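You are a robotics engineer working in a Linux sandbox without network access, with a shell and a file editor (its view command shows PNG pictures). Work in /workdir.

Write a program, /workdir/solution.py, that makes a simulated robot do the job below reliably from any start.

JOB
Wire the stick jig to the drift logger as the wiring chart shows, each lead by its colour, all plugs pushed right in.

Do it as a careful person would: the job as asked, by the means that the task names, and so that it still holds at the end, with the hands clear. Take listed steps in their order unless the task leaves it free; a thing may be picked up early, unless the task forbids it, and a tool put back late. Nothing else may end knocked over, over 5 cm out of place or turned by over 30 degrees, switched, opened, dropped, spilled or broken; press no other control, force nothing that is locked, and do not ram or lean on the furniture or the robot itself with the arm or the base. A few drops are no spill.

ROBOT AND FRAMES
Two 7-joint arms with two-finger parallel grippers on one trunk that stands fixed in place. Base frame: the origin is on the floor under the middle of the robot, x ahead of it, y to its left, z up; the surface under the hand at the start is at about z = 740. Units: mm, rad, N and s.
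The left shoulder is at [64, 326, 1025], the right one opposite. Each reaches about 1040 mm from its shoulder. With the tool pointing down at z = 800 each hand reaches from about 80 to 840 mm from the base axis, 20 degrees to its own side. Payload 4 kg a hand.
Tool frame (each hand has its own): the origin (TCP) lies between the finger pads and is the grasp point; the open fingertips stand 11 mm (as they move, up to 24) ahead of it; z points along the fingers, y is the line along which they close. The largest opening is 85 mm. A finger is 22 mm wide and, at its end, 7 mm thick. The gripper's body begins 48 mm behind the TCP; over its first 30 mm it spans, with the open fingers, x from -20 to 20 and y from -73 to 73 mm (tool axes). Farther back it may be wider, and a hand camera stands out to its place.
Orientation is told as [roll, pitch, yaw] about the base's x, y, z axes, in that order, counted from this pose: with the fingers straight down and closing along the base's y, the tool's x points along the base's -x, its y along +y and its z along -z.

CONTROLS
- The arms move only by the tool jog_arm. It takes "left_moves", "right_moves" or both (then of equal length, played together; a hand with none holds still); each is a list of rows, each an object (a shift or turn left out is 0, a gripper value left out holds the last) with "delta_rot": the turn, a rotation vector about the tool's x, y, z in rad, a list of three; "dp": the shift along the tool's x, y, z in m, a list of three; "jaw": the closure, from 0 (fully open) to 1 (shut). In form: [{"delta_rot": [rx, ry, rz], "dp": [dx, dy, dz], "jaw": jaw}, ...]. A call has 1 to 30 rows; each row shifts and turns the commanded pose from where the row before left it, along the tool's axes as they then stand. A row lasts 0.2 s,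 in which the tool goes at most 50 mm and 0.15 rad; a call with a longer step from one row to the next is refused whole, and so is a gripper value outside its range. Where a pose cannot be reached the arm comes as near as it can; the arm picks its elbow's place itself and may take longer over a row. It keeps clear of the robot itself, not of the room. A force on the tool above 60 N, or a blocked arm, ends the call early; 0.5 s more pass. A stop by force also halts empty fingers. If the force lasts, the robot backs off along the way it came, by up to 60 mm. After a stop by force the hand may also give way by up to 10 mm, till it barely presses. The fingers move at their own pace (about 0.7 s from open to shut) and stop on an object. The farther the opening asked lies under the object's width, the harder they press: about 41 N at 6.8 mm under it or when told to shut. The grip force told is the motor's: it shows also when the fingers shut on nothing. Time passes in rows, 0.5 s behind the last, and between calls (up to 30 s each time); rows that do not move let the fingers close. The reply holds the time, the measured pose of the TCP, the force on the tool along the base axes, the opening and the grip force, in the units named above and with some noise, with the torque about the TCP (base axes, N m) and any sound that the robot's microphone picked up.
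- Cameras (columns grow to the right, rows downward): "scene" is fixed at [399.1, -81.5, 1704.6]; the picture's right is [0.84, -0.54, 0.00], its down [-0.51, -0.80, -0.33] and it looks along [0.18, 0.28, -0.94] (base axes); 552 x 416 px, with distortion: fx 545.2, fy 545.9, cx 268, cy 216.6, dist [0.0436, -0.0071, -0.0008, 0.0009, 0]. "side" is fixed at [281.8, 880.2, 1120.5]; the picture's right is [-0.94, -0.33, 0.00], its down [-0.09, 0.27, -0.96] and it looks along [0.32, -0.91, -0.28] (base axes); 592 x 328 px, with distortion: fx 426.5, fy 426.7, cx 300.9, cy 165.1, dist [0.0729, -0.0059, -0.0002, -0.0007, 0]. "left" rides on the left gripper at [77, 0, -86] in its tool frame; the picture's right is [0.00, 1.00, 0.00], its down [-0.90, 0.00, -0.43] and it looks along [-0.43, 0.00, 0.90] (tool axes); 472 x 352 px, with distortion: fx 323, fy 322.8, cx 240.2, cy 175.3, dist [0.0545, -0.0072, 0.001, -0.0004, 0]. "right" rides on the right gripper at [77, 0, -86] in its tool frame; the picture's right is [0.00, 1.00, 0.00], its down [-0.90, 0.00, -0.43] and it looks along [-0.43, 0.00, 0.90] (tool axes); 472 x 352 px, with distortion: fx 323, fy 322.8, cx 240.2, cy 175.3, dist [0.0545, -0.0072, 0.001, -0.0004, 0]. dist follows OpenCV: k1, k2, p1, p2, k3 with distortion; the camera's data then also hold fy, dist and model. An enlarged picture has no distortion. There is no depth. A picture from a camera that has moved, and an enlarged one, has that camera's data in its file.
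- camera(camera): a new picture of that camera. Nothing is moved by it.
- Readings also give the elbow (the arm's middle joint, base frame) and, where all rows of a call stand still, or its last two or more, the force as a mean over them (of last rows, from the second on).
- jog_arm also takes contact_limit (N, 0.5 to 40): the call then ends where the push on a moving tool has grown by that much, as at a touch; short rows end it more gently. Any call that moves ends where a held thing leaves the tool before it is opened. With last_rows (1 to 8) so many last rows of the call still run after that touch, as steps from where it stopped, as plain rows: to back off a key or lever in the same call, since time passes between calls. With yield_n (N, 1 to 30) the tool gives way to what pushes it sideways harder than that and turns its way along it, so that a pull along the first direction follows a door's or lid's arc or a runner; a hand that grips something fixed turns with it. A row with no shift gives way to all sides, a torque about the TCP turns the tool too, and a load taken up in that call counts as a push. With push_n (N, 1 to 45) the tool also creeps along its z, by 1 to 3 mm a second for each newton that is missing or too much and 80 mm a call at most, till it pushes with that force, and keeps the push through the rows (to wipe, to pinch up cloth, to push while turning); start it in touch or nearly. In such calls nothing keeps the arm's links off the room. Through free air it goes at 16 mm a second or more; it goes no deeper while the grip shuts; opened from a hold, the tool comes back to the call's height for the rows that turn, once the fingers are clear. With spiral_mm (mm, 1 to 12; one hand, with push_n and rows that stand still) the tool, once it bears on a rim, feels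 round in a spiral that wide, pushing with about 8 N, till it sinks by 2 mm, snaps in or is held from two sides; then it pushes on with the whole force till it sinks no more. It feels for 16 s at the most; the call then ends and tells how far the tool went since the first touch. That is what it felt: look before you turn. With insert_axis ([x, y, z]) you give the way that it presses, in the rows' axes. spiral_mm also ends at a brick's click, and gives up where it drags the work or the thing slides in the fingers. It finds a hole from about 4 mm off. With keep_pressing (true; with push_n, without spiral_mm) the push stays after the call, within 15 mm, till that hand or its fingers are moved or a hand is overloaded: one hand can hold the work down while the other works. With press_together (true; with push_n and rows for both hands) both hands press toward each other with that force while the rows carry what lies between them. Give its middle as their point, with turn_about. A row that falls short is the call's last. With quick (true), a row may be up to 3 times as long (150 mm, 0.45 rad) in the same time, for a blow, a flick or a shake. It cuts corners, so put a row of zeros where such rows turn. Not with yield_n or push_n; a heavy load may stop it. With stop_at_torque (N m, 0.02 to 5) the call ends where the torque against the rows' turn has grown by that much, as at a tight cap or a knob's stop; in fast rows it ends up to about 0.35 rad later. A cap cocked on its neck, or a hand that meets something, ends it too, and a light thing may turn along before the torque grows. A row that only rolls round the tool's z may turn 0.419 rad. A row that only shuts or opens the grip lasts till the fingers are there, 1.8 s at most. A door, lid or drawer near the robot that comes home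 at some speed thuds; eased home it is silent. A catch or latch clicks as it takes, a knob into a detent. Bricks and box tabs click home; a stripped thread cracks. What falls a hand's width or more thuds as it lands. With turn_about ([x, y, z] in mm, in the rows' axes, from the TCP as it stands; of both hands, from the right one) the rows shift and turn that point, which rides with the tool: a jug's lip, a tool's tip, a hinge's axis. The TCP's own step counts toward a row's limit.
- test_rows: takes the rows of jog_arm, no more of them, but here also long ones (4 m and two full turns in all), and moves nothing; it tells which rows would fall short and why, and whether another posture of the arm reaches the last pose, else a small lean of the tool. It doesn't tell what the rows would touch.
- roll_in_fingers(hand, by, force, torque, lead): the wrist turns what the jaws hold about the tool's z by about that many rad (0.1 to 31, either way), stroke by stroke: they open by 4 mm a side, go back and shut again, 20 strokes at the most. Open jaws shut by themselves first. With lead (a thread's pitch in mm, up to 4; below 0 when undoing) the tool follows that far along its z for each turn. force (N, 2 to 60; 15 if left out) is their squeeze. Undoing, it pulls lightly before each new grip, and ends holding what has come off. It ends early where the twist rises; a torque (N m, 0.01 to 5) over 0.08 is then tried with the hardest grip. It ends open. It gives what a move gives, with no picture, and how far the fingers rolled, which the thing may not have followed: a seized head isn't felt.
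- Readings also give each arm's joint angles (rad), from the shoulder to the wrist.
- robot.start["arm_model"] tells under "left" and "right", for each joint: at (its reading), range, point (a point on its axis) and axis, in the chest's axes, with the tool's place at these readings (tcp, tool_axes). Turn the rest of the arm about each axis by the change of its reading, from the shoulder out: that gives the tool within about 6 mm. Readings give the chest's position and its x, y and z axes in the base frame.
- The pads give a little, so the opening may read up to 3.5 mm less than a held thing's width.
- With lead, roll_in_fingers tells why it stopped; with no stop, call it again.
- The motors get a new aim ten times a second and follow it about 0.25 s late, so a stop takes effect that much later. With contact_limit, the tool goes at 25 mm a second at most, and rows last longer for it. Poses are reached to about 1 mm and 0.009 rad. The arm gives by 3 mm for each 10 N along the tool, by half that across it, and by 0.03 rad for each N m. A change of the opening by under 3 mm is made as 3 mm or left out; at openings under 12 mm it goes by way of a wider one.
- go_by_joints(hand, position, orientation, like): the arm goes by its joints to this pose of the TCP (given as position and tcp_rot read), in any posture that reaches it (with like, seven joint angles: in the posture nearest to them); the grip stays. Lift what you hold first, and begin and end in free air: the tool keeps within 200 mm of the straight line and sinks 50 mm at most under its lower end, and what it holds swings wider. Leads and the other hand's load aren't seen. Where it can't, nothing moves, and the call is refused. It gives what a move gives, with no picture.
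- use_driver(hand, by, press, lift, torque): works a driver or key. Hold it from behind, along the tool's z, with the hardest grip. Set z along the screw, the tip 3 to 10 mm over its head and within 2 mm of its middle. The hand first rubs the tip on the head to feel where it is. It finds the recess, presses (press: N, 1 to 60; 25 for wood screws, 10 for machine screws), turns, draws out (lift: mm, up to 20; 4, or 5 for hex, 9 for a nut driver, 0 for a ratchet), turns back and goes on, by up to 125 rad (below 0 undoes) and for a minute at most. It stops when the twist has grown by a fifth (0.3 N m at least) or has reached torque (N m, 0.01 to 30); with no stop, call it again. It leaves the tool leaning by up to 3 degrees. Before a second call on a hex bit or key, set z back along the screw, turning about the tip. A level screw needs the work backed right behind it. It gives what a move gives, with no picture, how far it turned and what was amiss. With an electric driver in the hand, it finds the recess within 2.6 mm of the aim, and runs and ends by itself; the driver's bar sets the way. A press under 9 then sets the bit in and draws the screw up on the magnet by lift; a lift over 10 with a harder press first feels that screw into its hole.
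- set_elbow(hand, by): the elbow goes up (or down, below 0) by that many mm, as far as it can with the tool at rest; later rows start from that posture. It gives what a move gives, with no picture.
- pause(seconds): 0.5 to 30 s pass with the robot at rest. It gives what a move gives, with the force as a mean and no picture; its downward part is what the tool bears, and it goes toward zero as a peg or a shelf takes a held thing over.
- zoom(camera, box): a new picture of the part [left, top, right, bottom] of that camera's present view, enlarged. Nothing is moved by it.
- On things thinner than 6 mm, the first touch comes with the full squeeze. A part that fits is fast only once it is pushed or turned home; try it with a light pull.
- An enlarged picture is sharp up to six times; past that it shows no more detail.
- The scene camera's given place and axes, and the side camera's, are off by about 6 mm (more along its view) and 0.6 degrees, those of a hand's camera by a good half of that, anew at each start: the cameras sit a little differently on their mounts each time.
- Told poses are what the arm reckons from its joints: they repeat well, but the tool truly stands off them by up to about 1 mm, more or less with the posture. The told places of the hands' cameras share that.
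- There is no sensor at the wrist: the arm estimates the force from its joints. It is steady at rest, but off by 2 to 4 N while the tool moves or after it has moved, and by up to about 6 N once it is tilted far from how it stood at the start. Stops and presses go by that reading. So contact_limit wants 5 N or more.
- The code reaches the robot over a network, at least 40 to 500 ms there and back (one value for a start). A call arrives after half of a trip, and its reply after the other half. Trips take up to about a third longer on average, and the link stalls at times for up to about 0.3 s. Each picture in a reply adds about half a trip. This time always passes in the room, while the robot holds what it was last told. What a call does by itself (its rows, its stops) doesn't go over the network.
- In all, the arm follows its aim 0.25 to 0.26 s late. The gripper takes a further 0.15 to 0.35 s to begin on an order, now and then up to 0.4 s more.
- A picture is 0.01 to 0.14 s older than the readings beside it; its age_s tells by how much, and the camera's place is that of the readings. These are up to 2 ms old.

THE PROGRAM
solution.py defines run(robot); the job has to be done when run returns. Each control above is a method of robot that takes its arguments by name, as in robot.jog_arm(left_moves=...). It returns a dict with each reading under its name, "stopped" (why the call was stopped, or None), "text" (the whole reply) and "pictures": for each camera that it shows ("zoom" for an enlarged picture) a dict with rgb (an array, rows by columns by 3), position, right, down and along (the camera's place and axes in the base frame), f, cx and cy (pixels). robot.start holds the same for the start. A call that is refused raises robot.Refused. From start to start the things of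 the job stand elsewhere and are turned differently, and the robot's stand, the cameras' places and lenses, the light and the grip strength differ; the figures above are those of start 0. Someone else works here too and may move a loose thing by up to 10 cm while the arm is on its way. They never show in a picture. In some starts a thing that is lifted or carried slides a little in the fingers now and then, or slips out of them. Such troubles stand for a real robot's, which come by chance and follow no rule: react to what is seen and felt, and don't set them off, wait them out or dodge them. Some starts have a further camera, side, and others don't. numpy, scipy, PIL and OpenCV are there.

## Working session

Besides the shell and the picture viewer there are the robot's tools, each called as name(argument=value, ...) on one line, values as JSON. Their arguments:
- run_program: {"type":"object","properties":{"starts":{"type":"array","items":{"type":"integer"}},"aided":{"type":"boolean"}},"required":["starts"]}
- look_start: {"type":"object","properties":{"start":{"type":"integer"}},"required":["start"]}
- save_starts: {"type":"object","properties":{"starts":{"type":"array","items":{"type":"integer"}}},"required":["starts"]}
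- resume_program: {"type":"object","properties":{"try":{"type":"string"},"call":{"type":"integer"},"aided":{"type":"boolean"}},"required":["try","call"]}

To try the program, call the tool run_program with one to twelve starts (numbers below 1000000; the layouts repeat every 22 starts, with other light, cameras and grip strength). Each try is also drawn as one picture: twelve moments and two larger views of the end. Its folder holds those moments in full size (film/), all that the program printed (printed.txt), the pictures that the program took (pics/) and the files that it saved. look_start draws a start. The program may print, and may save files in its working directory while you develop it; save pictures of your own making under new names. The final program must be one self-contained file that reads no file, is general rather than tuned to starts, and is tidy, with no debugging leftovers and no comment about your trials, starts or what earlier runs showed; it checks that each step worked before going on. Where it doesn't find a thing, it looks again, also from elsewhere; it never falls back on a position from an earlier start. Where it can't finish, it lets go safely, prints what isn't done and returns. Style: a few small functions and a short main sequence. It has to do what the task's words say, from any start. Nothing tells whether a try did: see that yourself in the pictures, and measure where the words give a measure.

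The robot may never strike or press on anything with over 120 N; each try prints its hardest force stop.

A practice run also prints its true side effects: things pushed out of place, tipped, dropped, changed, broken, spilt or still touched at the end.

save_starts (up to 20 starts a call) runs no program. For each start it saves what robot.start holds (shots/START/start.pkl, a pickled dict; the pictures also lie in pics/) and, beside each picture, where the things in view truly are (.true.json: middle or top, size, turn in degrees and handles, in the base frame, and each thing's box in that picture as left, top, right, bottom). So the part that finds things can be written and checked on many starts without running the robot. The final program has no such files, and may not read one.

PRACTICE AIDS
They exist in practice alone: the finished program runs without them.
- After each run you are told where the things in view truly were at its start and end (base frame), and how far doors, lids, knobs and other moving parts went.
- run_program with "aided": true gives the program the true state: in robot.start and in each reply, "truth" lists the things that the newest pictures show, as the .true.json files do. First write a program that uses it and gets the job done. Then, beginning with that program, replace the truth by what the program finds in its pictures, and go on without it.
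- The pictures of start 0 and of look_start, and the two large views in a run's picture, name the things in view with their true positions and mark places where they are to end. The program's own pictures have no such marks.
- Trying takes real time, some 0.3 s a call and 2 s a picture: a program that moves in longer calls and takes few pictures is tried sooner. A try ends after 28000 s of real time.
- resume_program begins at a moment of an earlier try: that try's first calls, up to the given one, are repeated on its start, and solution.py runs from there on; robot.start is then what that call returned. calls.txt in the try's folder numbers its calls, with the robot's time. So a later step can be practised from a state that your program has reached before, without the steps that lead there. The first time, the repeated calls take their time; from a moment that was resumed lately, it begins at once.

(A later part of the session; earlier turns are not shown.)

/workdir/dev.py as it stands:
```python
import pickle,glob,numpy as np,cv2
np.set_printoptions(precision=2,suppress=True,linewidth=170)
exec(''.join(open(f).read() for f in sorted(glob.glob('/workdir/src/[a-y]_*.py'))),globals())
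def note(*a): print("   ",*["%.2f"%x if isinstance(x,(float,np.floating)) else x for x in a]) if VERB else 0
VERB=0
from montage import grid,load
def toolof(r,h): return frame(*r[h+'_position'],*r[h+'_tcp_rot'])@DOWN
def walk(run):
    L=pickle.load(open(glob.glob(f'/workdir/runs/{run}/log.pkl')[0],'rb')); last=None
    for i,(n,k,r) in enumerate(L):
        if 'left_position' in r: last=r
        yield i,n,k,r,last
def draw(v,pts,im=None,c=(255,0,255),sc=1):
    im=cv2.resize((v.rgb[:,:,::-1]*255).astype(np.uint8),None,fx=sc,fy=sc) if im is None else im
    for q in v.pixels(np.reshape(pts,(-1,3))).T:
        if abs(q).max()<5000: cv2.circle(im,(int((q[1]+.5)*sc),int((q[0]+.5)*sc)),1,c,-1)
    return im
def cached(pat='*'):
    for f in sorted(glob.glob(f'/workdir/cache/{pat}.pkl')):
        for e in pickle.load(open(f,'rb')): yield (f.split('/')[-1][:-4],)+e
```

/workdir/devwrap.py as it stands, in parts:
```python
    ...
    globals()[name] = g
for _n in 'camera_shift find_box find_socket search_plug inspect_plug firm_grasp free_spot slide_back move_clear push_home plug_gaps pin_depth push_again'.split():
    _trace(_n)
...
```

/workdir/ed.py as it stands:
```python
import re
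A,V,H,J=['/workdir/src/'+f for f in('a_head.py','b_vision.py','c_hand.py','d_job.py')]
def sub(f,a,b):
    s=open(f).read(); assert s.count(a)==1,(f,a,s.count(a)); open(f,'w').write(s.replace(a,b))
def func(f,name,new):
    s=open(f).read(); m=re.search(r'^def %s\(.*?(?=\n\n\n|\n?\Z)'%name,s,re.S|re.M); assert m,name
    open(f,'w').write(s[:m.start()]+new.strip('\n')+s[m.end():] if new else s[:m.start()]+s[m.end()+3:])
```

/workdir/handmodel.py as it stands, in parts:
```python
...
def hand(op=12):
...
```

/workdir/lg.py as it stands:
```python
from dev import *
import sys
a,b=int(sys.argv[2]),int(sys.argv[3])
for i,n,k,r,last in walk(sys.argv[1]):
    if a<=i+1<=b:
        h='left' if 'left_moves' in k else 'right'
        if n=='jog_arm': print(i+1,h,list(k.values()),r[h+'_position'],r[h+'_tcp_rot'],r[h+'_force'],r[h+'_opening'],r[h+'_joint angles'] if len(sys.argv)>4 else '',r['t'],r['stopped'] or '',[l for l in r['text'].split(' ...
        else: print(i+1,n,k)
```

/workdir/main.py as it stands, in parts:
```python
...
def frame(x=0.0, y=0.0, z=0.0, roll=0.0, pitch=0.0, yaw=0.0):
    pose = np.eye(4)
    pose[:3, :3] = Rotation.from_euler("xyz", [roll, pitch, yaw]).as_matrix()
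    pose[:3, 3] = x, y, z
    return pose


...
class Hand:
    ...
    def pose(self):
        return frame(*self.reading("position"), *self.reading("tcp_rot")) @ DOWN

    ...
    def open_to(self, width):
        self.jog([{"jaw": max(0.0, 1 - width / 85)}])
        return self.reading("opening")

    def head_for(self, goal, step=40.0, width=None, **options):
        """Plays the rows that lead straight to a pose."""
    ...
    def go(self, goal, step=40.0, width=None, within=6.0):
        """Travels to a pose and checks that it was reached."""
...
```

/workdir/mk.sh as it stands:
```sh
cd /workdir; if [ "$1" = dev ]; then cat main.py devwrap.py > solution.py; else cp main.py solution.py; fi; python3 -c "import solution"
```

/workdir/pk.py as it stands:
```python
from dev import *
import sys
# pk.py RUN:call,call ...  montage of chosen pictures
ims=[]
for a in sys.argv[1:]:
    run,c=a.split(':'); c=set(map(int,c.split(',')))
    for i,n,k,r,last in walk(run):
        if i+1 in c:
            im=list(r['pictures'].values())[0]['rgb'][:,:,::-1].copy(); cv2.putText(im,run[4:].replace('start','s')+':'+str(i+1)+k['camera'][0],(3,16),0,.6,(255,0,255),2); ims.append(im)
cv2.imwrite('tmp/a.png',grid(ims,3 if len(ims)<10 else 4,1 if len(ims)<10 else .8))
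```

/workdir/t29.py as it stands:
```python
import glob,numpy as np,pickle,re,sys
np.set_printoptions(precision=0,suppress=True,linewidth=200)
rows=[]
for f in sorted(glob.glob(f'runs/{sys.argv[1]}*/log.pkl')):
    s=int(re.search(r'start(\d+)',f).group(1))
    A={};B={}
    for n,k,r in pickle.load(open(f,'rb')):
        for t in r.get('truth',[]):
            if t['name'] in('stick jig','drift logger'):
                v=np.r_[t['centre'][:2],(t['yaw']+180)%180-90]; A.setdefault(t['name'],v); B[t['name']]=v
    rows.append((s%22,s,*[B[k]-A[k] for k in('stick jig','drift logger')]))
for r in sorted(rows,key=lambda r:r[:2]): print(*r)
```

run_program(starts=[308,306,313,314,315,316,317,318], aided=true)

```text
start 308: the program ran to its end; ended at 897 s after 547 calls; force stops 0; side effects: none; picture: runs/032_start308/film.png
truly, at the start (base frame, mm): yellow lead middle [541.0, 155.0, 742.0]; yellow plug middle [542.0, 344.0, 746.0], turned -180.0 degrees; yellow plug middle [541.0, -35.0, 746.0], turned 180.0 degrees; blue lead middle [670.0, 153.0, 742.0]; blue plug middle [673.0, 343.0, 746.0], turned 179.0 degrees; blue plug middle [666.0, -36.0, 746.0], turned 179.0 degrees; green lead middle [495.0, 104.0, 742.0]; green plug middle [484.0, 294.0, 746.0], turned -176.0 degrees; green plug middle [508.0, -85.0, 746.0], turned -176.0 degrees; red lead middle [593.0, 153.0, 742.0]; red plug middle [604.0, 342.0, 746.0], turned 177.0 degrees; red plug middle [584.0, -36.0, 746.0], turned 177.0 degrees; button pad middle [517.0, 427.0, 755.0], turned -90.0 degrees; lock ring middle [542.0, -221.0, 773.0], turned -90.0 degrees; direction pad middle [517.0, 481.0, 754.0], turned -90.0 degrees; menu key strip middle [577.0, 454.0, 754.0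], turned -90.0 degrees
truly, at the end (base frame, mm): yellow lead middle [588.0, 140.0, 762.0]; yellow plug middle [662.0, 258.0, 774.0], turned 101.0 degrees; yellow plug middle [690.0, 37.0, 774.0], turned 90.0 degrees; blue lead middle [586.0, 139.0, 757.0]; blue plug middle [668.0, 228.0, 774.0], turned 100.0 degrees; blue plug middle [690.0, 98.0, 774.0], turned 88.0 degrees; green lead middle [588.0, 97.0, 763.0]; green plug middle [674.0, 197.0, 774.0], turned 101.0 degrees; green plug middle [690.0, 6.0, 774.0], turned -91.0 degrees; red lead middle [588.0, 100.0, 758.0]; red plug middle [680.0, 167.0, 774.0], turned 100.0 degrees; red plug middle [690.0, 67.0, 774.0], turned 88.0 degrees; lock ring middle [542.0, -221.0, 773.0], turned -90.0 degrees; handheld middle [530.0, -305.0, 760.0], turned -90.0 degrees; button pad middle [517.0, 427.0, 755.0], turned -90.0 degrees; lock ring middle [542.0, -389.0, 773.0], turned -90.0 degrees
All four leads are wired as the chart shows.
547 calls;  79 dropped; 193 dropped; 270 right hand was stopped: stopped in row 8; 358 pin missed socket; 443 dropped

start 306: the program ran to its end; ended at 773 s after 499 calls; force stops 0; side effects: none; picture: runs/032_start306/film.png
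truly, at the start (base frame, mm): yellow lead middle [536.0, -18.0, 742.0]; yellow plug middle [530.0, 172.0, 746.0], turned -178.0 degrees; yellow plug middle [543.0, -207.0, 746.0], turned -178.0 degrees; blue lead middle [680.0, -71.0, 742.0]; blue plug middle [616.0, 107.0, 746.0], turned -161.0 degrees; blue plug middle [743.0, -250.0, 746.0], turned -161.0 degrees; green lead middle [489.0, -25.0, 742.0]; green plug middle [492.0, 165.0, 746.0], turned 179.0 degrees; green plug middle [486.0, -214.0, 746.0], turned 179.0 degrees; red lead middle [561.0, 56.0, 742.0]; red plug middle [568.0, 245.0, 746.0], turned 178.0 degrees; red plug middle [556.0, -133.0, 746.0], turned 178.0 degrees; button pad middle [517.0, 327.0, 755.0], turned -90.0 degrees; lock ring middle [542.0, -321.0, 773.0], turned -90.0 degrees; menu key strip middle [577.0, 354.0, 754.0], turned -90.0 degrees; direction pad middle [517.0, 381.0, 754.0], turned -90.0 degrees
truly, at the end (base frame, mm): yellow lead middle [583.0, 28.0, 759.0]; yellow plug middle [650.0, 154.0, 774.0], turned 106.0 degrees; yellow plug middle [690.0, -63.0, 774.0], turned 88.0 degrees; blue lead middle [599.0, 12.0, 757.0]; blue plug middle [659.0, 124.0, 774.0], turned 106.0 degrees; blue plug middle [690.0, -1.0, 774.0], turned 90.0 degrees; green lead middle [585.0, -9.0, 759.0]; green plug middle [667.0, 94.0, 774.0], turned 106.0 degrees; green plug middle [690.0, -94.0, 774.0], turned 84.0 degrees; red lead middle [581.0, 9.0, 768.0]; red plug middle [676.0, 64.0, 774.0], turned 106.0 degrees; red plug middle [690.0, -32.0, 774.0], turned 90.0 degrees; lock ring middle [542.0, -321.0, 773.0], turned -90.0 degrees; direction pad middle [517.0, 381.0, 754.0], turned -90.0 degrees; button pad middle [517.0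, 327.0, 755.0], turned -90.0 degrees; handheld middle [530.0, -405.0, 760.0], turned -90.0 degrees
All four leads are wired as the chart shows.
499 calls;  87 dropped; 244 plug slid in fingers; 314 dropped; 444 dropped

start 313: the program ran to its end; ended at 792 s after 503 calls; force stops 0; side effects: none; picture: runs/032_start313/film.png
truly, at the start (base frame, mm): yellow lead middle [528.0, 24.0, 742.0]; yellow plug middle [537.0, 213.0, 746.0], turned 178.0 degrees; yellow plug middle [522.0, -166.0, 746.0], turned 178.0 degrees; blue lead middle [623.0, 107.0, 742.0]; blue plug middle [612.0, 296.0, 746.0], turned -175.0 degrees; blue plug middle [639.0, -81.0, 746.0], turned -179.0 degrees; green lead middle [494.0, 104.0, 742.0]; green plug middle [502.0, 294.0, 746.0], turned 178.0 degrees; green plug middle [488.0, -85.0, 746.0], turned 178.0 degrees; red lead middle [632.0, 28.0, 743.0]; red plug middle [650.0, 216.0, 746.0], turned -179.0 degrees; red plug middle [611.0, -159.0, 746.0], turned -179.0 degrees; button pad middle [517.0, 377.0, 755.0], turned -90.0 degrees; menu key strip middle [577.0, 404.0, 754.0], turned -90.0 degrees; direction pad middle [517.0, 431.0, 754.0], turned -90.0 degrees; lock ring middle [542.0, -271.0, 773.0], turned -90.0 degrees
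truly, at the end (base frame, mm): yellow lead middle [604.0, 104.0, 761.0]; yellow plug middle [687.0, 221.0, 774.0], turned 89.0 degrees; yellow plug middle [690.0, -13.0, 774.0], turned -74.0 degrees; blue lead middle [592.0, 118.0, 756.0]; blue plug middle [686.0, 190.0, 774.0], turned 88.0 degrees; blue plug middle [690.0, 49.0, 774.0], turned 65.0 degrees; green lead middle [597.0, 60.0, 760.0]; green plug middle [685.0, 159.0, 774.0], turned 88.0 degrees; green plug middle [690.0, -44.0, 774.0], turned 81.0 degrees; red lead middle [588.0, 86.0, 764.0]; red plug middle [685.0, 128.0, 774.0], turned 88.0 degrees; red plug middle [690.0, 18.0, 774.0], turned 90.0 degrees; lock ring middle [542.0, -271.0, 773.0], turned -90.0 degrees; button pad middle [517.0, 377.0, 755.0], turned -90.0 degrees; direction pad middle [517.0, 431.0, 754.0], turned -90.0 degrees; handheld middle [530.0, -355.0, 760.0], turned -90.0 degrees
All four leads are wired as the chart shows.
503 calls;  88 dropped; 176 dropped; 278 plug slid in fingers; 322 pin missed socket; 359 dropped

start 314: the program ran to its end; ended at 797 s after 513 calls; force stops 0; side effects: none; picture: runs/032_start314/film.png
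truly, at the start (base frame, mm): yellow lead middle [531.0, 10.0, 742.0]; yellow plug middle [533.0, 199.0, 746.0], turned 180.0 degrees; yellow plug middle [531.0, -179.0, 746.0], turned 180.0 degrees; blue lead middle [680.0, 4.0, 742.0]; blue plug middle [709.0, 191.0, 746.0], turned 171.0 degrees; blue plug middle [649.0, -183.0, 746.0], turned 171.0 degrees; green lead middle [518.0, -57.0, 742.0]; green plug middle [511.0, 133.0, 746.0], turned -178.0 degrees; green plug middle [527.0, -246.0, 746.0], turned -178.0 degrees; red lead middle [583.0, 17.0, 742.0]; red plug middle [605.0, 206.0, 746.0], turned 174.0 degrees; red plug middle [563.0, -171.0, 746.0], turned 174.0 degrees; button pad middle [517.0, 277.0, 755.0], turned -90.0 degrees; menu key strip middle [577.0, 304.0, 754.0], turned -90.0 degrees; direction pad middle [517.0, 331.0, 754.0], turned -90.0 degrees; plug-in stick module middle [639.0, 277.0, 756.0], turned -90.0 degrees
truly, at the end (base frame, mm): yellow lead middle [602.0, 0.0, 762.0]; yellow plug middle [688.0, 113.0, 774.0], turned 91.0 degrees; yellow plug middle [690.0, -113.0, 774.0], turned 89.0 degrees; blue lead middle [599.0, -1.0, 759.0]; blue plug middle [689.0, 82.0, 774.0], turned 91.0 degrees; blue plug middle [690.0, -51.0, 774.0], turned 82.0 degrees; green lead middle [597.0, -46.0, 764.0]; green plug middle [689.0, 51.0, 774.0], turned 91.0 degrees; green plug middle [690.0, -144.0, 774.0], turned -106.0 degrees; red lead middle [595.0, -45.0, 756.0]; red plug middle [690.0, 20.0, 774.0], turned 91.0 degrees; red plug middle [690.0, -82.0, 774.0], turned -84.0 degrees; lock ring middle [542.0, -371.0, 773.0], turned -90.0 degrees; direction pad middle [517.0, 331.0, 754.0], turned -90.0 degrees; lower shell middle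 [530.0, 480.0, 758.0], turned -90.0 degrees; button pad middle [517.0, 277.0, 755.0], turned -90.0 degrees
All four leads are wired as the chart shows.
513 calls; 103 pin missed socket; 140 dropped; 239 dropped; 260 dropped; 375 plug fell from fingers

start 315: the program ran to its end; ended at 866 s after 477 calls; force stops 0; side effects: none; picture: runs/032_start315/film.png
truly, at the start (base frame, mm): yellow lead middle [524.0, -29.0, 742.0]; yellow plug middle [526.0, 160.0, 746.0], turned 180.0 degrees; yellow plug middle [524.0, -219.0, 746.0], turned 180.0 degrees; blue lead middle [666.0, -83.0, 742.0]; blue plug middle [638.0, 105.0, 746.0], turned -172.0 degrees; blue plug middle [692.0, -271.0, 746.0], turned -172.0 degrees; green lead middle [490.0, -15.0, 742.0]; green plug middle [491.0, 175.0, 746.0], turned -180.0 degrees; green plug middle [491.0, -204.0, 746.0], turned -180.0 degrees; red lead middle [598.0, -35.0, 742.0]; red plug middle [584.0, 154.0, 746.0], turned -176.0 degrees; red plug middle [614.0, -224.0, 746.0], turned -176.0 degrees; button pad middle [517.0, 277.0, 755.0], turned -90.0 degrees; lock ring middle [542.0, -371.0, 773.0], turned -90.0 degrees; direction pad middle [517.0, 331.0, 754.0], turned -90.0 degrees; menu key strip middle [577.0, 304.0, 754.0], turned -90.0 degrees
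truly, at the end (base frame, mm): yellow lead middle [600.0, -1.0, 764.0]; yellow plug middle [676.0, 120.0, 774.0], turned 82.0 degrees; yellow plug middle [690.0, -113.0, 774.0], turned -88.0 degrees; blue lead middle [586.0, 10.0, 756.0]; blue plug middle [672.0, 90.0, 774.0], turned 82.0 degrees; blue plug middle [689.0, -51.0, 774.0], turned -80.0 degrees; green lead middle [590.0, -42.0, 761.0]; green plug middle [668.0, 59.0, 774.0], turned 82.0 degrees; green plug middle [690.0, -144.0, 774.0], turned 105.0 degrees; red lead middle [593.0, -40.0, 762.0]; red plug middle [664.0, 28.0, 774.0], turned 82.0 degrees; red plug middle [690.0, -82.0, 774.0], turned -88.0 degrees; lock ring middle [542.0, -371.0, 773.0], turned -90.0 degrees; direction pad middle [517.0, 331.0, 754.0], turned -90.0 degrees; lower shell middle [530.0, 480.0, 758.0], turned -90.0 degrees; button pad middle [517.0, 277.0, 755.0], turned -90.0 degrees
All four leads are wired as the chart shows.
477 calls; 297 dropped; 361 dropped; 406 dropped

start 316: the program ran to its end; ended at 956 s after 589 calls; force stops 0; side effects: none; picture: runs/032_start316/film.png
truly, at the start (base frame, mm): yellow lead middle [532.0, 52.0, 742.0]; yellow plug middle [523.0, 242.0, 746.0], turned -177.0 degrees; yellow plug middle [542.0, -137.0, 746.0], turned -177.0 degrees; blue lead middle [628.0, 32.0, 743.0]; blue plug middle [637.0, 221.0, 746.0], turned 177.0 degrees; blue plug middle [618.0, -157.0, 746.0], turned 177.0 degrees; green lead middle [495.0, 32.0, 742.0]; green plug middle [493.0, 222.0, 746.0], turned -179.0 degrees; green plug middle [499.0, -157.0, 746.0], turned -179.0 degrees; red lead middle [623.0, 24.0, 742.0]; red plug middle [595.0, 212.0, 746.0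], turned -171.0 degrees; red plug middle [652.0, -163.0, 746.0], turned -171.0 degrees; button pad middle [517.0, 327.0, 755.0], turned -90.0 degrees; menu key strip middle [577.0, 354.0, 754.0], turned -90.0 degrees; direction pad middle [517.0, 381.0, 754.0], turned -90.0 degrees; plug-in stick module middle [639.0, 327.0, 756.0], turned -90.0 degrees
truly, at the end (base frame, mm): yellow lead middle [600.0, 39.0, 761.0]; yellow plug middle [685.0, 161.0, 774.0], turned 89.0 degrees; yellow plug middle [670.0, -84.0, 774.0], turned -71.0 degrees; blue lead middle [588.0, 68.0, 758.0]; blue plug middle [684.0, 130.0, 774.0], turned -90.0 degrees; blue plug middle [654.0, -24.0, 774.0], turned 105.0 degrees; green lead middle [595.0, -10.0, 764.0]; green plug middle [684.0, 99.0, 774.0], turned 88.0 degrees; green plug middle [678.0, -114.0, 774.0], turned 104.0 degrees; red lead middle [579.0, 13.0, 759.0]; red plug middle [683.0, 68.0, 774.0], turned -90.0 degrees; red plug middle [662.0, -54.0, 774.0], turned 104.0 degrees; lock ring middle [542.0, -321.0, 773.0], turned -90.0 degrees; direction pad middle [517.0, 381.0, 754.0], turned -90.0 degrees; button pad middle [517.0, 327.0, 755.0], turned -90.0 degrees; handheld middle [530.0, -405.0, 760.0], turned -90.0 degrees
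All four leads are wired as the chart shows.
589 calls;  39 dropped; 132 dropped; 205 dropped; 336 plug fell from fingers; 426 pin missed socket; 450 right hand cannot reach [616. -32. 786.]

start 317: the program ran to its end; ended at 989 s after 644 calls; force stops 0; side effects: none; picture: runs/032_start317/film.png
truly, at the start (base frame, mm): yellow lead middle [535.0, 114.0, 742.0]; yellow plug middle [529.0, 303.0, 746.0], turned -178.0 degrees; yellow plug middle [544.0, -75.0, 746.0], turned -178.0 degrees; blue lead middle [672.0, 22.0, 742.0]; blue plug middle [662.0, 211.0, 746.0], turned -177.0 degrees; blue plug middle [680.0, -168.0, 746.0], turned -177.0 degrees; green lead middle [497.0, 63.0, 742.0]; green plug middle [490.0, 252.0, 746.0], turned -178.0 degrees; green plug middle [506.0, -127.0, 746.0], turned -178.0 degrees; red lead middle [592.0, 32.0, 742.0]; red plug middle [590.0, 222.0, 746.0], turned -179.0 degrees; red plug middle [596.0, -157.0, 746.0], turned -179.0 degrees; lock ring middle [542.0, -271.0, 773.0], turned -90.0 degrees; new stick middle [655.0, -243.0, 762.0], turned -90.0 degrees; new stick middle [655.0, -297.0, 762.0], turned -90.0 degrees; green tray middle [657.0, -270.0, 746.0], turned -90.0 degrees
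truly, at the end (base frame, mm): yellow lead middle [557.0, 167.0, 757.0]; yellow plug middle [691.0, 215.0, 774.0], turned 89.0 degrees; yellow plug middle [586.0, 45.0, 774.0], turned 70.0 degrees; blue lead middle [560.0, 164.0, 756.0]; blue plug middle [691.0, 184.0, 774.0], turned 89.0 degrees; blue plug middle [606.0, 104.0, 774.0], turned -109.0 degrees; green lead middle [546.0, 120.0, 764.0]; green plug middle [690.0, 153.0, 774.0], turned 89.0 degrees; green plug middle [576.0, 16.0, 774.0], turned -108.0 degrees; red lead middle [569.0, 156.0, 766.0]; red plug middle [690.0, 122.0, 774.0], turned -92.0 degrees; red plug middle [595.0, 75.0, 774.0], turned -110.0 degrees; lock ring middle [542.0, -271.0, 773.0], turned -90.0 degrees; button pad middle [517.0, 377.0, 755.0], turned -90.0 degrees; direction pad middle [517.0, 431.0, 754.0], turned -90.0 degrees; handheld middle [530.0, -355.0, 760.0], turned -90.0 degrees
All four leads are wired as the chart shows.
644 calls;  39 dropped;  65 dropped; 212 pin missed socket; 271 dropped; 443 pin missed socket; 488 something is in way of fingers

start 318: the program ran to its end; ended at 755 s after 504 calls; force stops 0; side effects: none; picture: runs/032_start318/film.png
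truly, at the start (base frame, mm): yellow lead middle [527.0, -35.0, 742.0]; yellow plug middle [547.0, 153.0, 746.0], turned 174.0 degrees; yellow plug middle [510.0, -224.0, 746.0], turned 174.0 degrees; blue lead middle [660.0, 24.0, 742.0]; blue plug middle [631.0, 211.0, 746.0], turned -171.0 degrees; blue plug middle [688.0, -164.0, 746.0], turned -171.0 degrees; green lead middle [482.0, 11.0, 742.0]; green plug middle [490.0, 201.0, 746.0], turned 178.0 degrees; green plug middle [476.0, -178.0, 746.0], turned 178.0 degrees; red lead middle [617.0, 6.0, 742.0]; red plug middle [593.0, 194.0, 746.0], turned -172.0 degrees; red plug middle [643.0, -182.0, 746.0], turned -172.0 degrees; button pad middle [517.0, 327.0, 755.0], turned -90.0 degrees; menu key strip middle [577.0, 354.0, 754.0], turned -90.0 degrees; direction pad middle [517.0, 381.0, 754.0], turned -90.0 degrees; plug-in stick module middle [639.0, 327.0, 756.0], turned -90.0 degrees
truly, at the end (base frame, mm): yellow lead middle [597.0, 43.0, 762.0]; yellow plug middle [677.0, 162.0, 774.0], turned 91.0 degrees; yellow plug middle [690.0, -63.0, 774.0], turned -87.0 degrees; blue lead middle [594.0, 43.0, 762.0]; blue plug middle [677.0, 131.0, 774.0], turned 86.0 degrees; blue plug middle [689.0, -1.0, 774.0], turned 90.0 degrees; green lead middle [591.0, 2.0, 766.0]; green plug middle [678.0, 100.0, 774.0], turned 91.0 degrees; green plug middle [690.0, -94.0, 774.0], turned -90.0 degrees; red lead middle [594.0, -2.0, 758.0]; red plug middle [678.0, 69.0, 774.0], turned 90.0 degrees; red plug middle [690.0, -32.0, 774.0], turned 88.0 degrees; lock ring middle [542.0, -321.0, 773.0], turned -90.0 degrees; direction pad middle [517.0, 381.0, 754.0], turned -90.0 degrees; button pad middle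 [517.0, 327.0, 755.0], turned -90.0 degrees; handheld middle [530.0, -405.0, 760.0], turned -90.0 degrees
All four leads are wired as the chart shows.
504 calls;  85 dropped; 190 dropped; 354 plug slid in fingers; 382 dropped
```

```bash
cd /workdir && cp main_027.py solution.py; python t29.py 032; for s in 317 316; do echo == $s; grep -E "find_box logger \[|INJECT|SETBACK|pin_depth|push_home|free_spot|push_again" runs/032_start$s/notes.txt | awk '$1>300 && $1<500' | cut -c1-100 | sed 's/array//g' | uniq -f1; done
```

```text
0 308 [ 0. -1.  0.] [0. 0. 0.]
5 313 [0. 0. 0.] [0. 0. 0.]
6 314 [0. 0. 1.] [0. 0. 0.]
7 315 [0. 0. 0.] [0. 0. 0.]
8 316 [0. 0. 0.] [-25.  -9.  14.]
9 317 [ 1.  0. -1.] [-101.   41.  -20.]
10 318 [0. 0. 0.] [0. 0. 0.]
20 306 [ 0. -1.  0.] [0. 0. 0.]
== 317
311 pin_depth 9.02
318 push_home True
329 find_box logger [700.3   0.8 773.8   0. ]
333 free_spot blue [638.4 -98.1 746.  -67.1]
344 find_box logger [700.3   1.  773.8   0.1]
358 find_box logger [701.1   1.1 773.8   0.4]
366 pin_depth 5.49
375 push_home True
380 find_box logger [700.3   1.  773.8   0.1]
393 find_box logger [701.2   1.1 773.8   0.4]
401 pin_depth 5.78
408 push_home True
413 find_box logger [700.6   0.8 773.8   0. ]
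417 INJECT skew -0.80 -8.06 -2.64
426 find_box logger [701.2   1.2 773.8   0.5]
435 pin_depth -0.99
436 pin_depth 11.39
443 pin_depth 22.48
443 SETBACK the pin missed the socket
453 find_box logger [701.7   0.3 773.8   1.6]
461 find_box logger [702.4  -0.4 773.8   2. ]
463 free_spot yellow [581.9  54.1 746.  -67.1]
475 find_box logger [605.8  57.6 773.8 -23.4]
477 find_box logger [604.6  57.2 773.8 -23.4]
483 find_box logger [606.   57.1 773.8 -23.3]
485 free_spot yellow [529.7  29.2 746.  -67.1]
488 SETBACK something is in the way of the fingers
495 find_box logger [605.1  57.9 773.8 -23.3]
== 316
304 INJECT skew 5.34 -7.19 -1.35
314 find_box logger [700.8 -48.2 773.8   0.4]
322 pin_depth 4.09
333 pin_depth 5.72
336 SETBACK the plug fell from the fingers
346 find_box logger [699.8 -48.6 773.8   0.2]
354 find_box logger [700.5 -48.8 773.8   0. ]
356 free_spot blue [635.7  -8.9 746.  -67.1]
367 find_box logger [700.4 -48.5 773.8   0.2]
381 find_box logger [701.3 -48.3 773.8   0.3]
389 pin_depth 5.50
397 push_home True
402 find_box logger [700.5 -48.8 773.8   0.2]
406 INJECT skew -1.35 -0.92 -2.71
415 find_box logger [701.2 -48.5 773.8   0.3]
423 pin_depth -2.95
424 pin_depth 3.88
426 pin_depth 19.13
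426 SETBACK the pin missed the socket
436 find_box logger [700.5 -48.7 773.8   0.2]
440 free_spot red [613.5 -47.4 746.  -67.1]
450 SETBACK the right hand cannot reach [616. -32. 786.]
457 find_box logger [687.1 -65.  773.8  14.2]
459 find_box logger [687.5 -65.1 773.8  14.6]
461 find_box logger [689.5 -63.7 773.8  14.4]
463 free_spot red [588.  -72.  746.  -67.1]
474 find_box logger [677.  -67.1 773.8  14.7]
476 find_box logger [676.6 -66.9 773.8  14.7]
478 INJECT box 4.07 13.70
488 find_box logger [678.1 -66.6 773.8  14.9]
497 pin_depth -2.29
498 pin_depth 6.01
```

```bash
cd /workdir && python lg.py 032_start317 443 475 | cut -c1-118 | grep -v left; python lg.py 032_start316 440 456 | cut -c1-118| grep -v left; python pk.py 032_start317:461,463,475 032_start316:438,440,457
```

```text
443 right [1] [689.9, -35.7, 794.7] [0.691, -0.038, -0.033] [-1.1, 0.7, 1.8] 0.0  663.1  ["right joints allow a turn a
444 right [8] [660.5, -36.7, 794.5] [0.691, -0.038, -0.033] [1.2, -0.6, 1.8] 0.0  665.3  ["right joints allow a turn a
448 right [1] [661.2, -36.0, 794.3] [0.691, -0.037, -0.033] [0.7, -0.5, 1.8] 22.1  672.2  ["right joints allow a turn 
449 right [5] [661.2, -35.4, 910.0] [0.691, -0.037, -0.033] [0.7, -0.1, 0.0] 22.1  673.8  ["right joints allow a turn 
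450 right [13] [419.1, -291.0, 999.1] [0.003, 0.005, -1.574] [0.5, 0.0, 1.1] 22.1  677.0  ["right joints allow a turn 
451 go_by_joints {'hand': 'right', 'position': [420, -290, 1000.0], 'like': [-0.3, 0.3, -0.4, 1.8, 0.1, 1.15, 1.3], 'o
452 right [11] [686.7, 5.3, 912.3] [0.007, 0.003, -1.571] [0.2, -0.7, 0.9] 84.9  684.9  ["right joints allow a turn ab
453 camera {'camera': 'right'}
454 right [4] [582.2, -64.8, 982.4] [-0.005, 0.098, -1.571] [0.3, 0.7, 1.3] 84.9  687.1  ["right joints allow a turn a
455 camera {'camera': 'right'}
458 right [4] [579.7, -195.8, 979.6] [-0.005, 0.098, -1.571] [0.5, 0.8, -0.8] 84.9  694.5  ["right joints allow a turn
459 camera {'camera': 'right'}
460 right [7] [580.9, 62.7, 981.2] [0.002, 0.101, -1.571] [1.1, 0.2, 0.1] 84.9  697.5  ["right joints allow a turn abo
461 camera {'camera': 'right'}
462 right [13] [673.3, 19.8, 870.3] [-0.003, 0.003, 0.0] [0.1, -0.7, 1.1] 40.5  700.9  ["right joints allow a turn abo
463 camera {'camera': 'right'}
464 right [2] [635.0, 9.8, 838.3] [0.002, -0.003, -0.028] [0.2, -0.3, 0.2] 13.1  703.7  ["right joints allow a turn ab
465 right [3] [634.1, 9.6, 795.2] [0.002, 0.0, -0.028] [0.0, -0.7, 0.4] 13.6  704.9  ["right joints allow a turn about
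466 right [8, 8] [635.0, 8.8, 764.6] [0.002, 0.0, -0.028] [0.4, -0.5, 0.6] 13.6  707.1  ["right joints allow a turn ab
467 right [1] [635.3, 8.8, 764.6] [0.002, 0.0, -0.026] [1.0, 0.3, 0.7] 2.3  708.5  ["right joints allow a turn about t
468 right [2] [635.8, 8.6, 779.9] [0.0, 0.0, -0.028] [2.8, 1.5, -3.1] 2.3  709.4  ["right joints allow a turn about th
469 right [14] [572.3, 107.0, 778.8] [0.0, -0.009, -1.754] [7.1, -7.2, -3.4] 2.3  712.8  ["right joints allow a turn a
470 right [1] [565.2, 113.7, 780.3] [0.003, 0.0, -1.75] [7.7, -6.9, -5.0] 2.3  713.6  ["right joints allow a turn abou
471 right [4, 8] [564.5, 116.4, 769.9] [0.002, 0.003, -1.745] [5.6, -5.8, 0.5] 2.3  715.0  ["right joints allow a turn
472 right [1] [565.9, 114.3, 770.6] [0.002, 0.003, -1.745] [-1.1, 0.0, 0.3] 13.1  717.0  ["right joints allow a turn a
473 right [4] [558.7, 122.4, 838.8] [-0.004, 0.011, -1.737] [0.3, 0.2, -0.7] 13.6  718.4  ["right joints allow a turn 
474 right [5] [683.5, 9.3, 910.6] [0.003, 0.0, -1.557] [0.1, 0.5, 0.2] 84.9  720.8  ['right hand out of reach, approac
475 camera {'camera': 'right'}
440 camera {'camera': 'right'}
441 right [22] [664.3, 10.4, 837.3] [0.356, 0.002, -2.826] [-1.9, -1.1, 1.1] 21.3  707.1  ["right joints allow a turn 
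442 right [3] [668.4, -2.4, 794.8] [0.349, -0.007, -2.831] [-0.8, 2.2, 0.2] 21.6  708.4  ["right joints allow a turn a
443 right [1] [668.6, -3.2, 795.0] [0.345, 0.0, -2.834] [-1.6, 3.3, -0.3] 21.6  709.3  ["right joints allow a turn abo
444 right [8, 8] [673.2, -12.1, 769.5] [0.347, 0.004, -2.833] [-3.0, 3.4, 1.7] 22.1  711.6  ["right joints allow a tur
445 right [1] [671.7, -11.7, 769.5] [0.349, 0.002, -2.829] [-5.8, 4.4, -0.4] 12.5  713.1  ["right joints allow a turn 
446 right [2] [672.9, -13.6, 780.9] [0.354, 0.0, -2.84] [-3.0, -3.3, -7.2] 12.0  714.3  ["right joints allow a turn ab
447 right [1] [673.7, -10.2, 785.6] [0.353, 0.009, -2.838] [2.6, -8.1, -7.8] 11.7  715.2  ["right joints allow a turn 
448 right [12] [656.0, -12.3, 784.7] [0.34, 0.002, 3.096] [5.1, -0.3, -8.1] 12.0  717.1  ['right hand out of reach, ap
449 right [9] [652.4, -13.8, 784.8] [0.34, 0.007, 3.03] [4.1, 1.6, -8.6] 12.0  718.4  ['right hand out of reach, appro
450 right [9] [635.9, -20.3, 784.9] [0.327, 0.014, 2.709] [4.6, 3.1, -7.3] 14.8  721.7  ['right hand out of reach, app
451 right [1] [637.2, -18.6, 783.7] [0.314, -0.002, 2.738] [-0.4, -0.8, -1.9] 22.1  724.2  ['right hand out of reach, 
452 right [6] [633.1, -24.0, 849.4] [0.31, 0.003, 2.74] [-0.6, 0.1, -2.3] 21.6  728.7  ['right hand out of reach, appr
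453 right [3] [632.0, -24.4, 869.1] [0.307, 0.01, 2.74] [-0.5, -0.5, -2.4] 21.6  732.0  ['right hand out of reach, app
454 right [16] [420.2, -291.2, 1001.1] [0.001, 0.0, -1.571] [-1.2, 0.2, -0.2] 21.6  736.3  ["right joints allow a turn
455 go_by_joints {'hand': 'right', 'position': [420, -290, 1000.0], 'like': [-0.3, 0.3, -0.4, 1.8, 0.1, 1.15, 1.3], 'o
456 right [10] [688.6, -43.8, 913.8] [-0.002, 0.0, -1.564] [-0.6, -0.2, 0.9] 85.3  741.0  ["right joints allow a turn 
```

View /workdir/tmp/a.png

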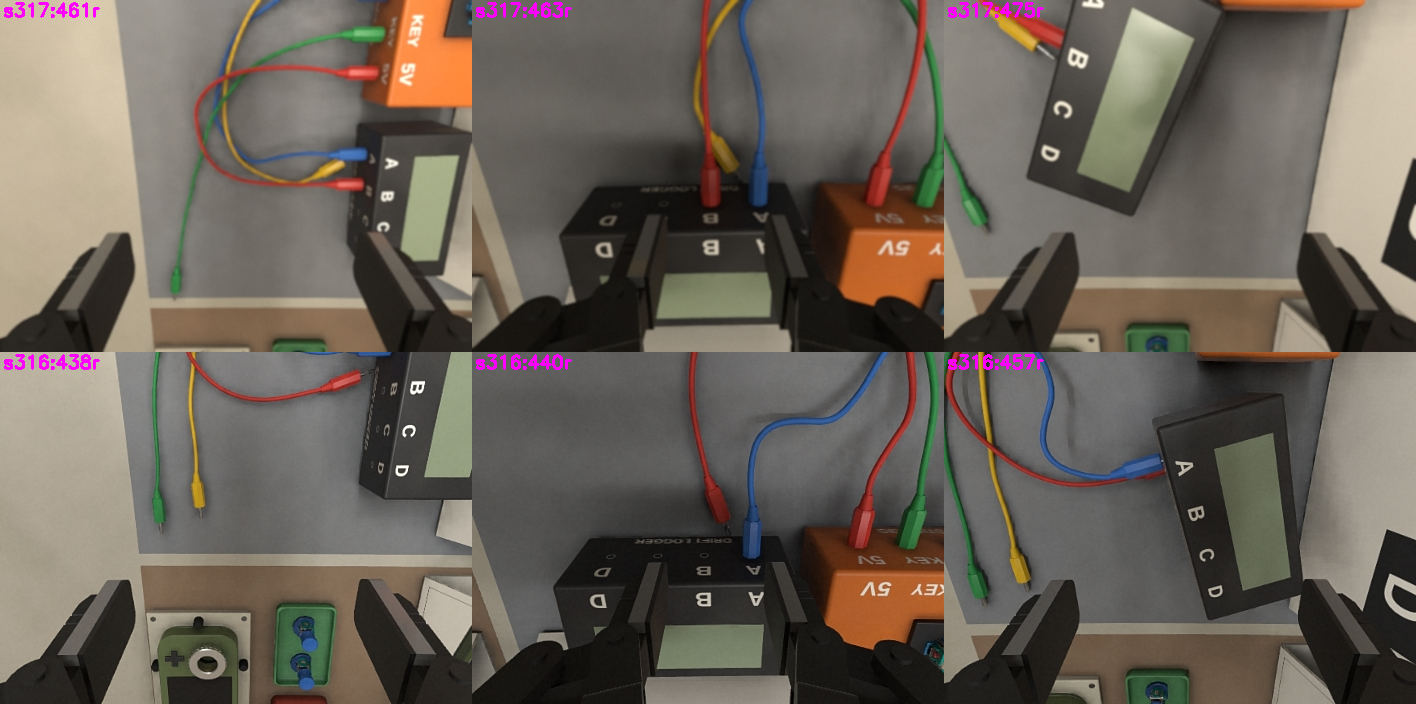

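```bash
cd /workdir && cp main.py main_032.py && python - <<'E'
from ed import *
f='main.py'
func(f,'lay_down','''
def lay_down(hand, tool, opening):
    """Carries what the hand holds to that place, or till it snags, at its present height; lowers it and lets go."""
    hand.head_for(frame(z=max(16, hand.pose[2, 3] - tool[2, 3])) @ tool, 12, contact_limit=7)
    hand.head_for(frame(z=tool[2, 3] + 2 - hand.pose[2, 3]) @ hand.pose, 4, contact_limit=8)
    hand.open_to(opening)
    hand.head_for(hand.pose @ frame(z=-70), 20)
''')
E
awk 'length>120' main.py; sed -i 's/free_spot slide_back/free_spot lay_down slide_back/' devwrap.py; sh mk.sh dev
```

```text
(no output)
```

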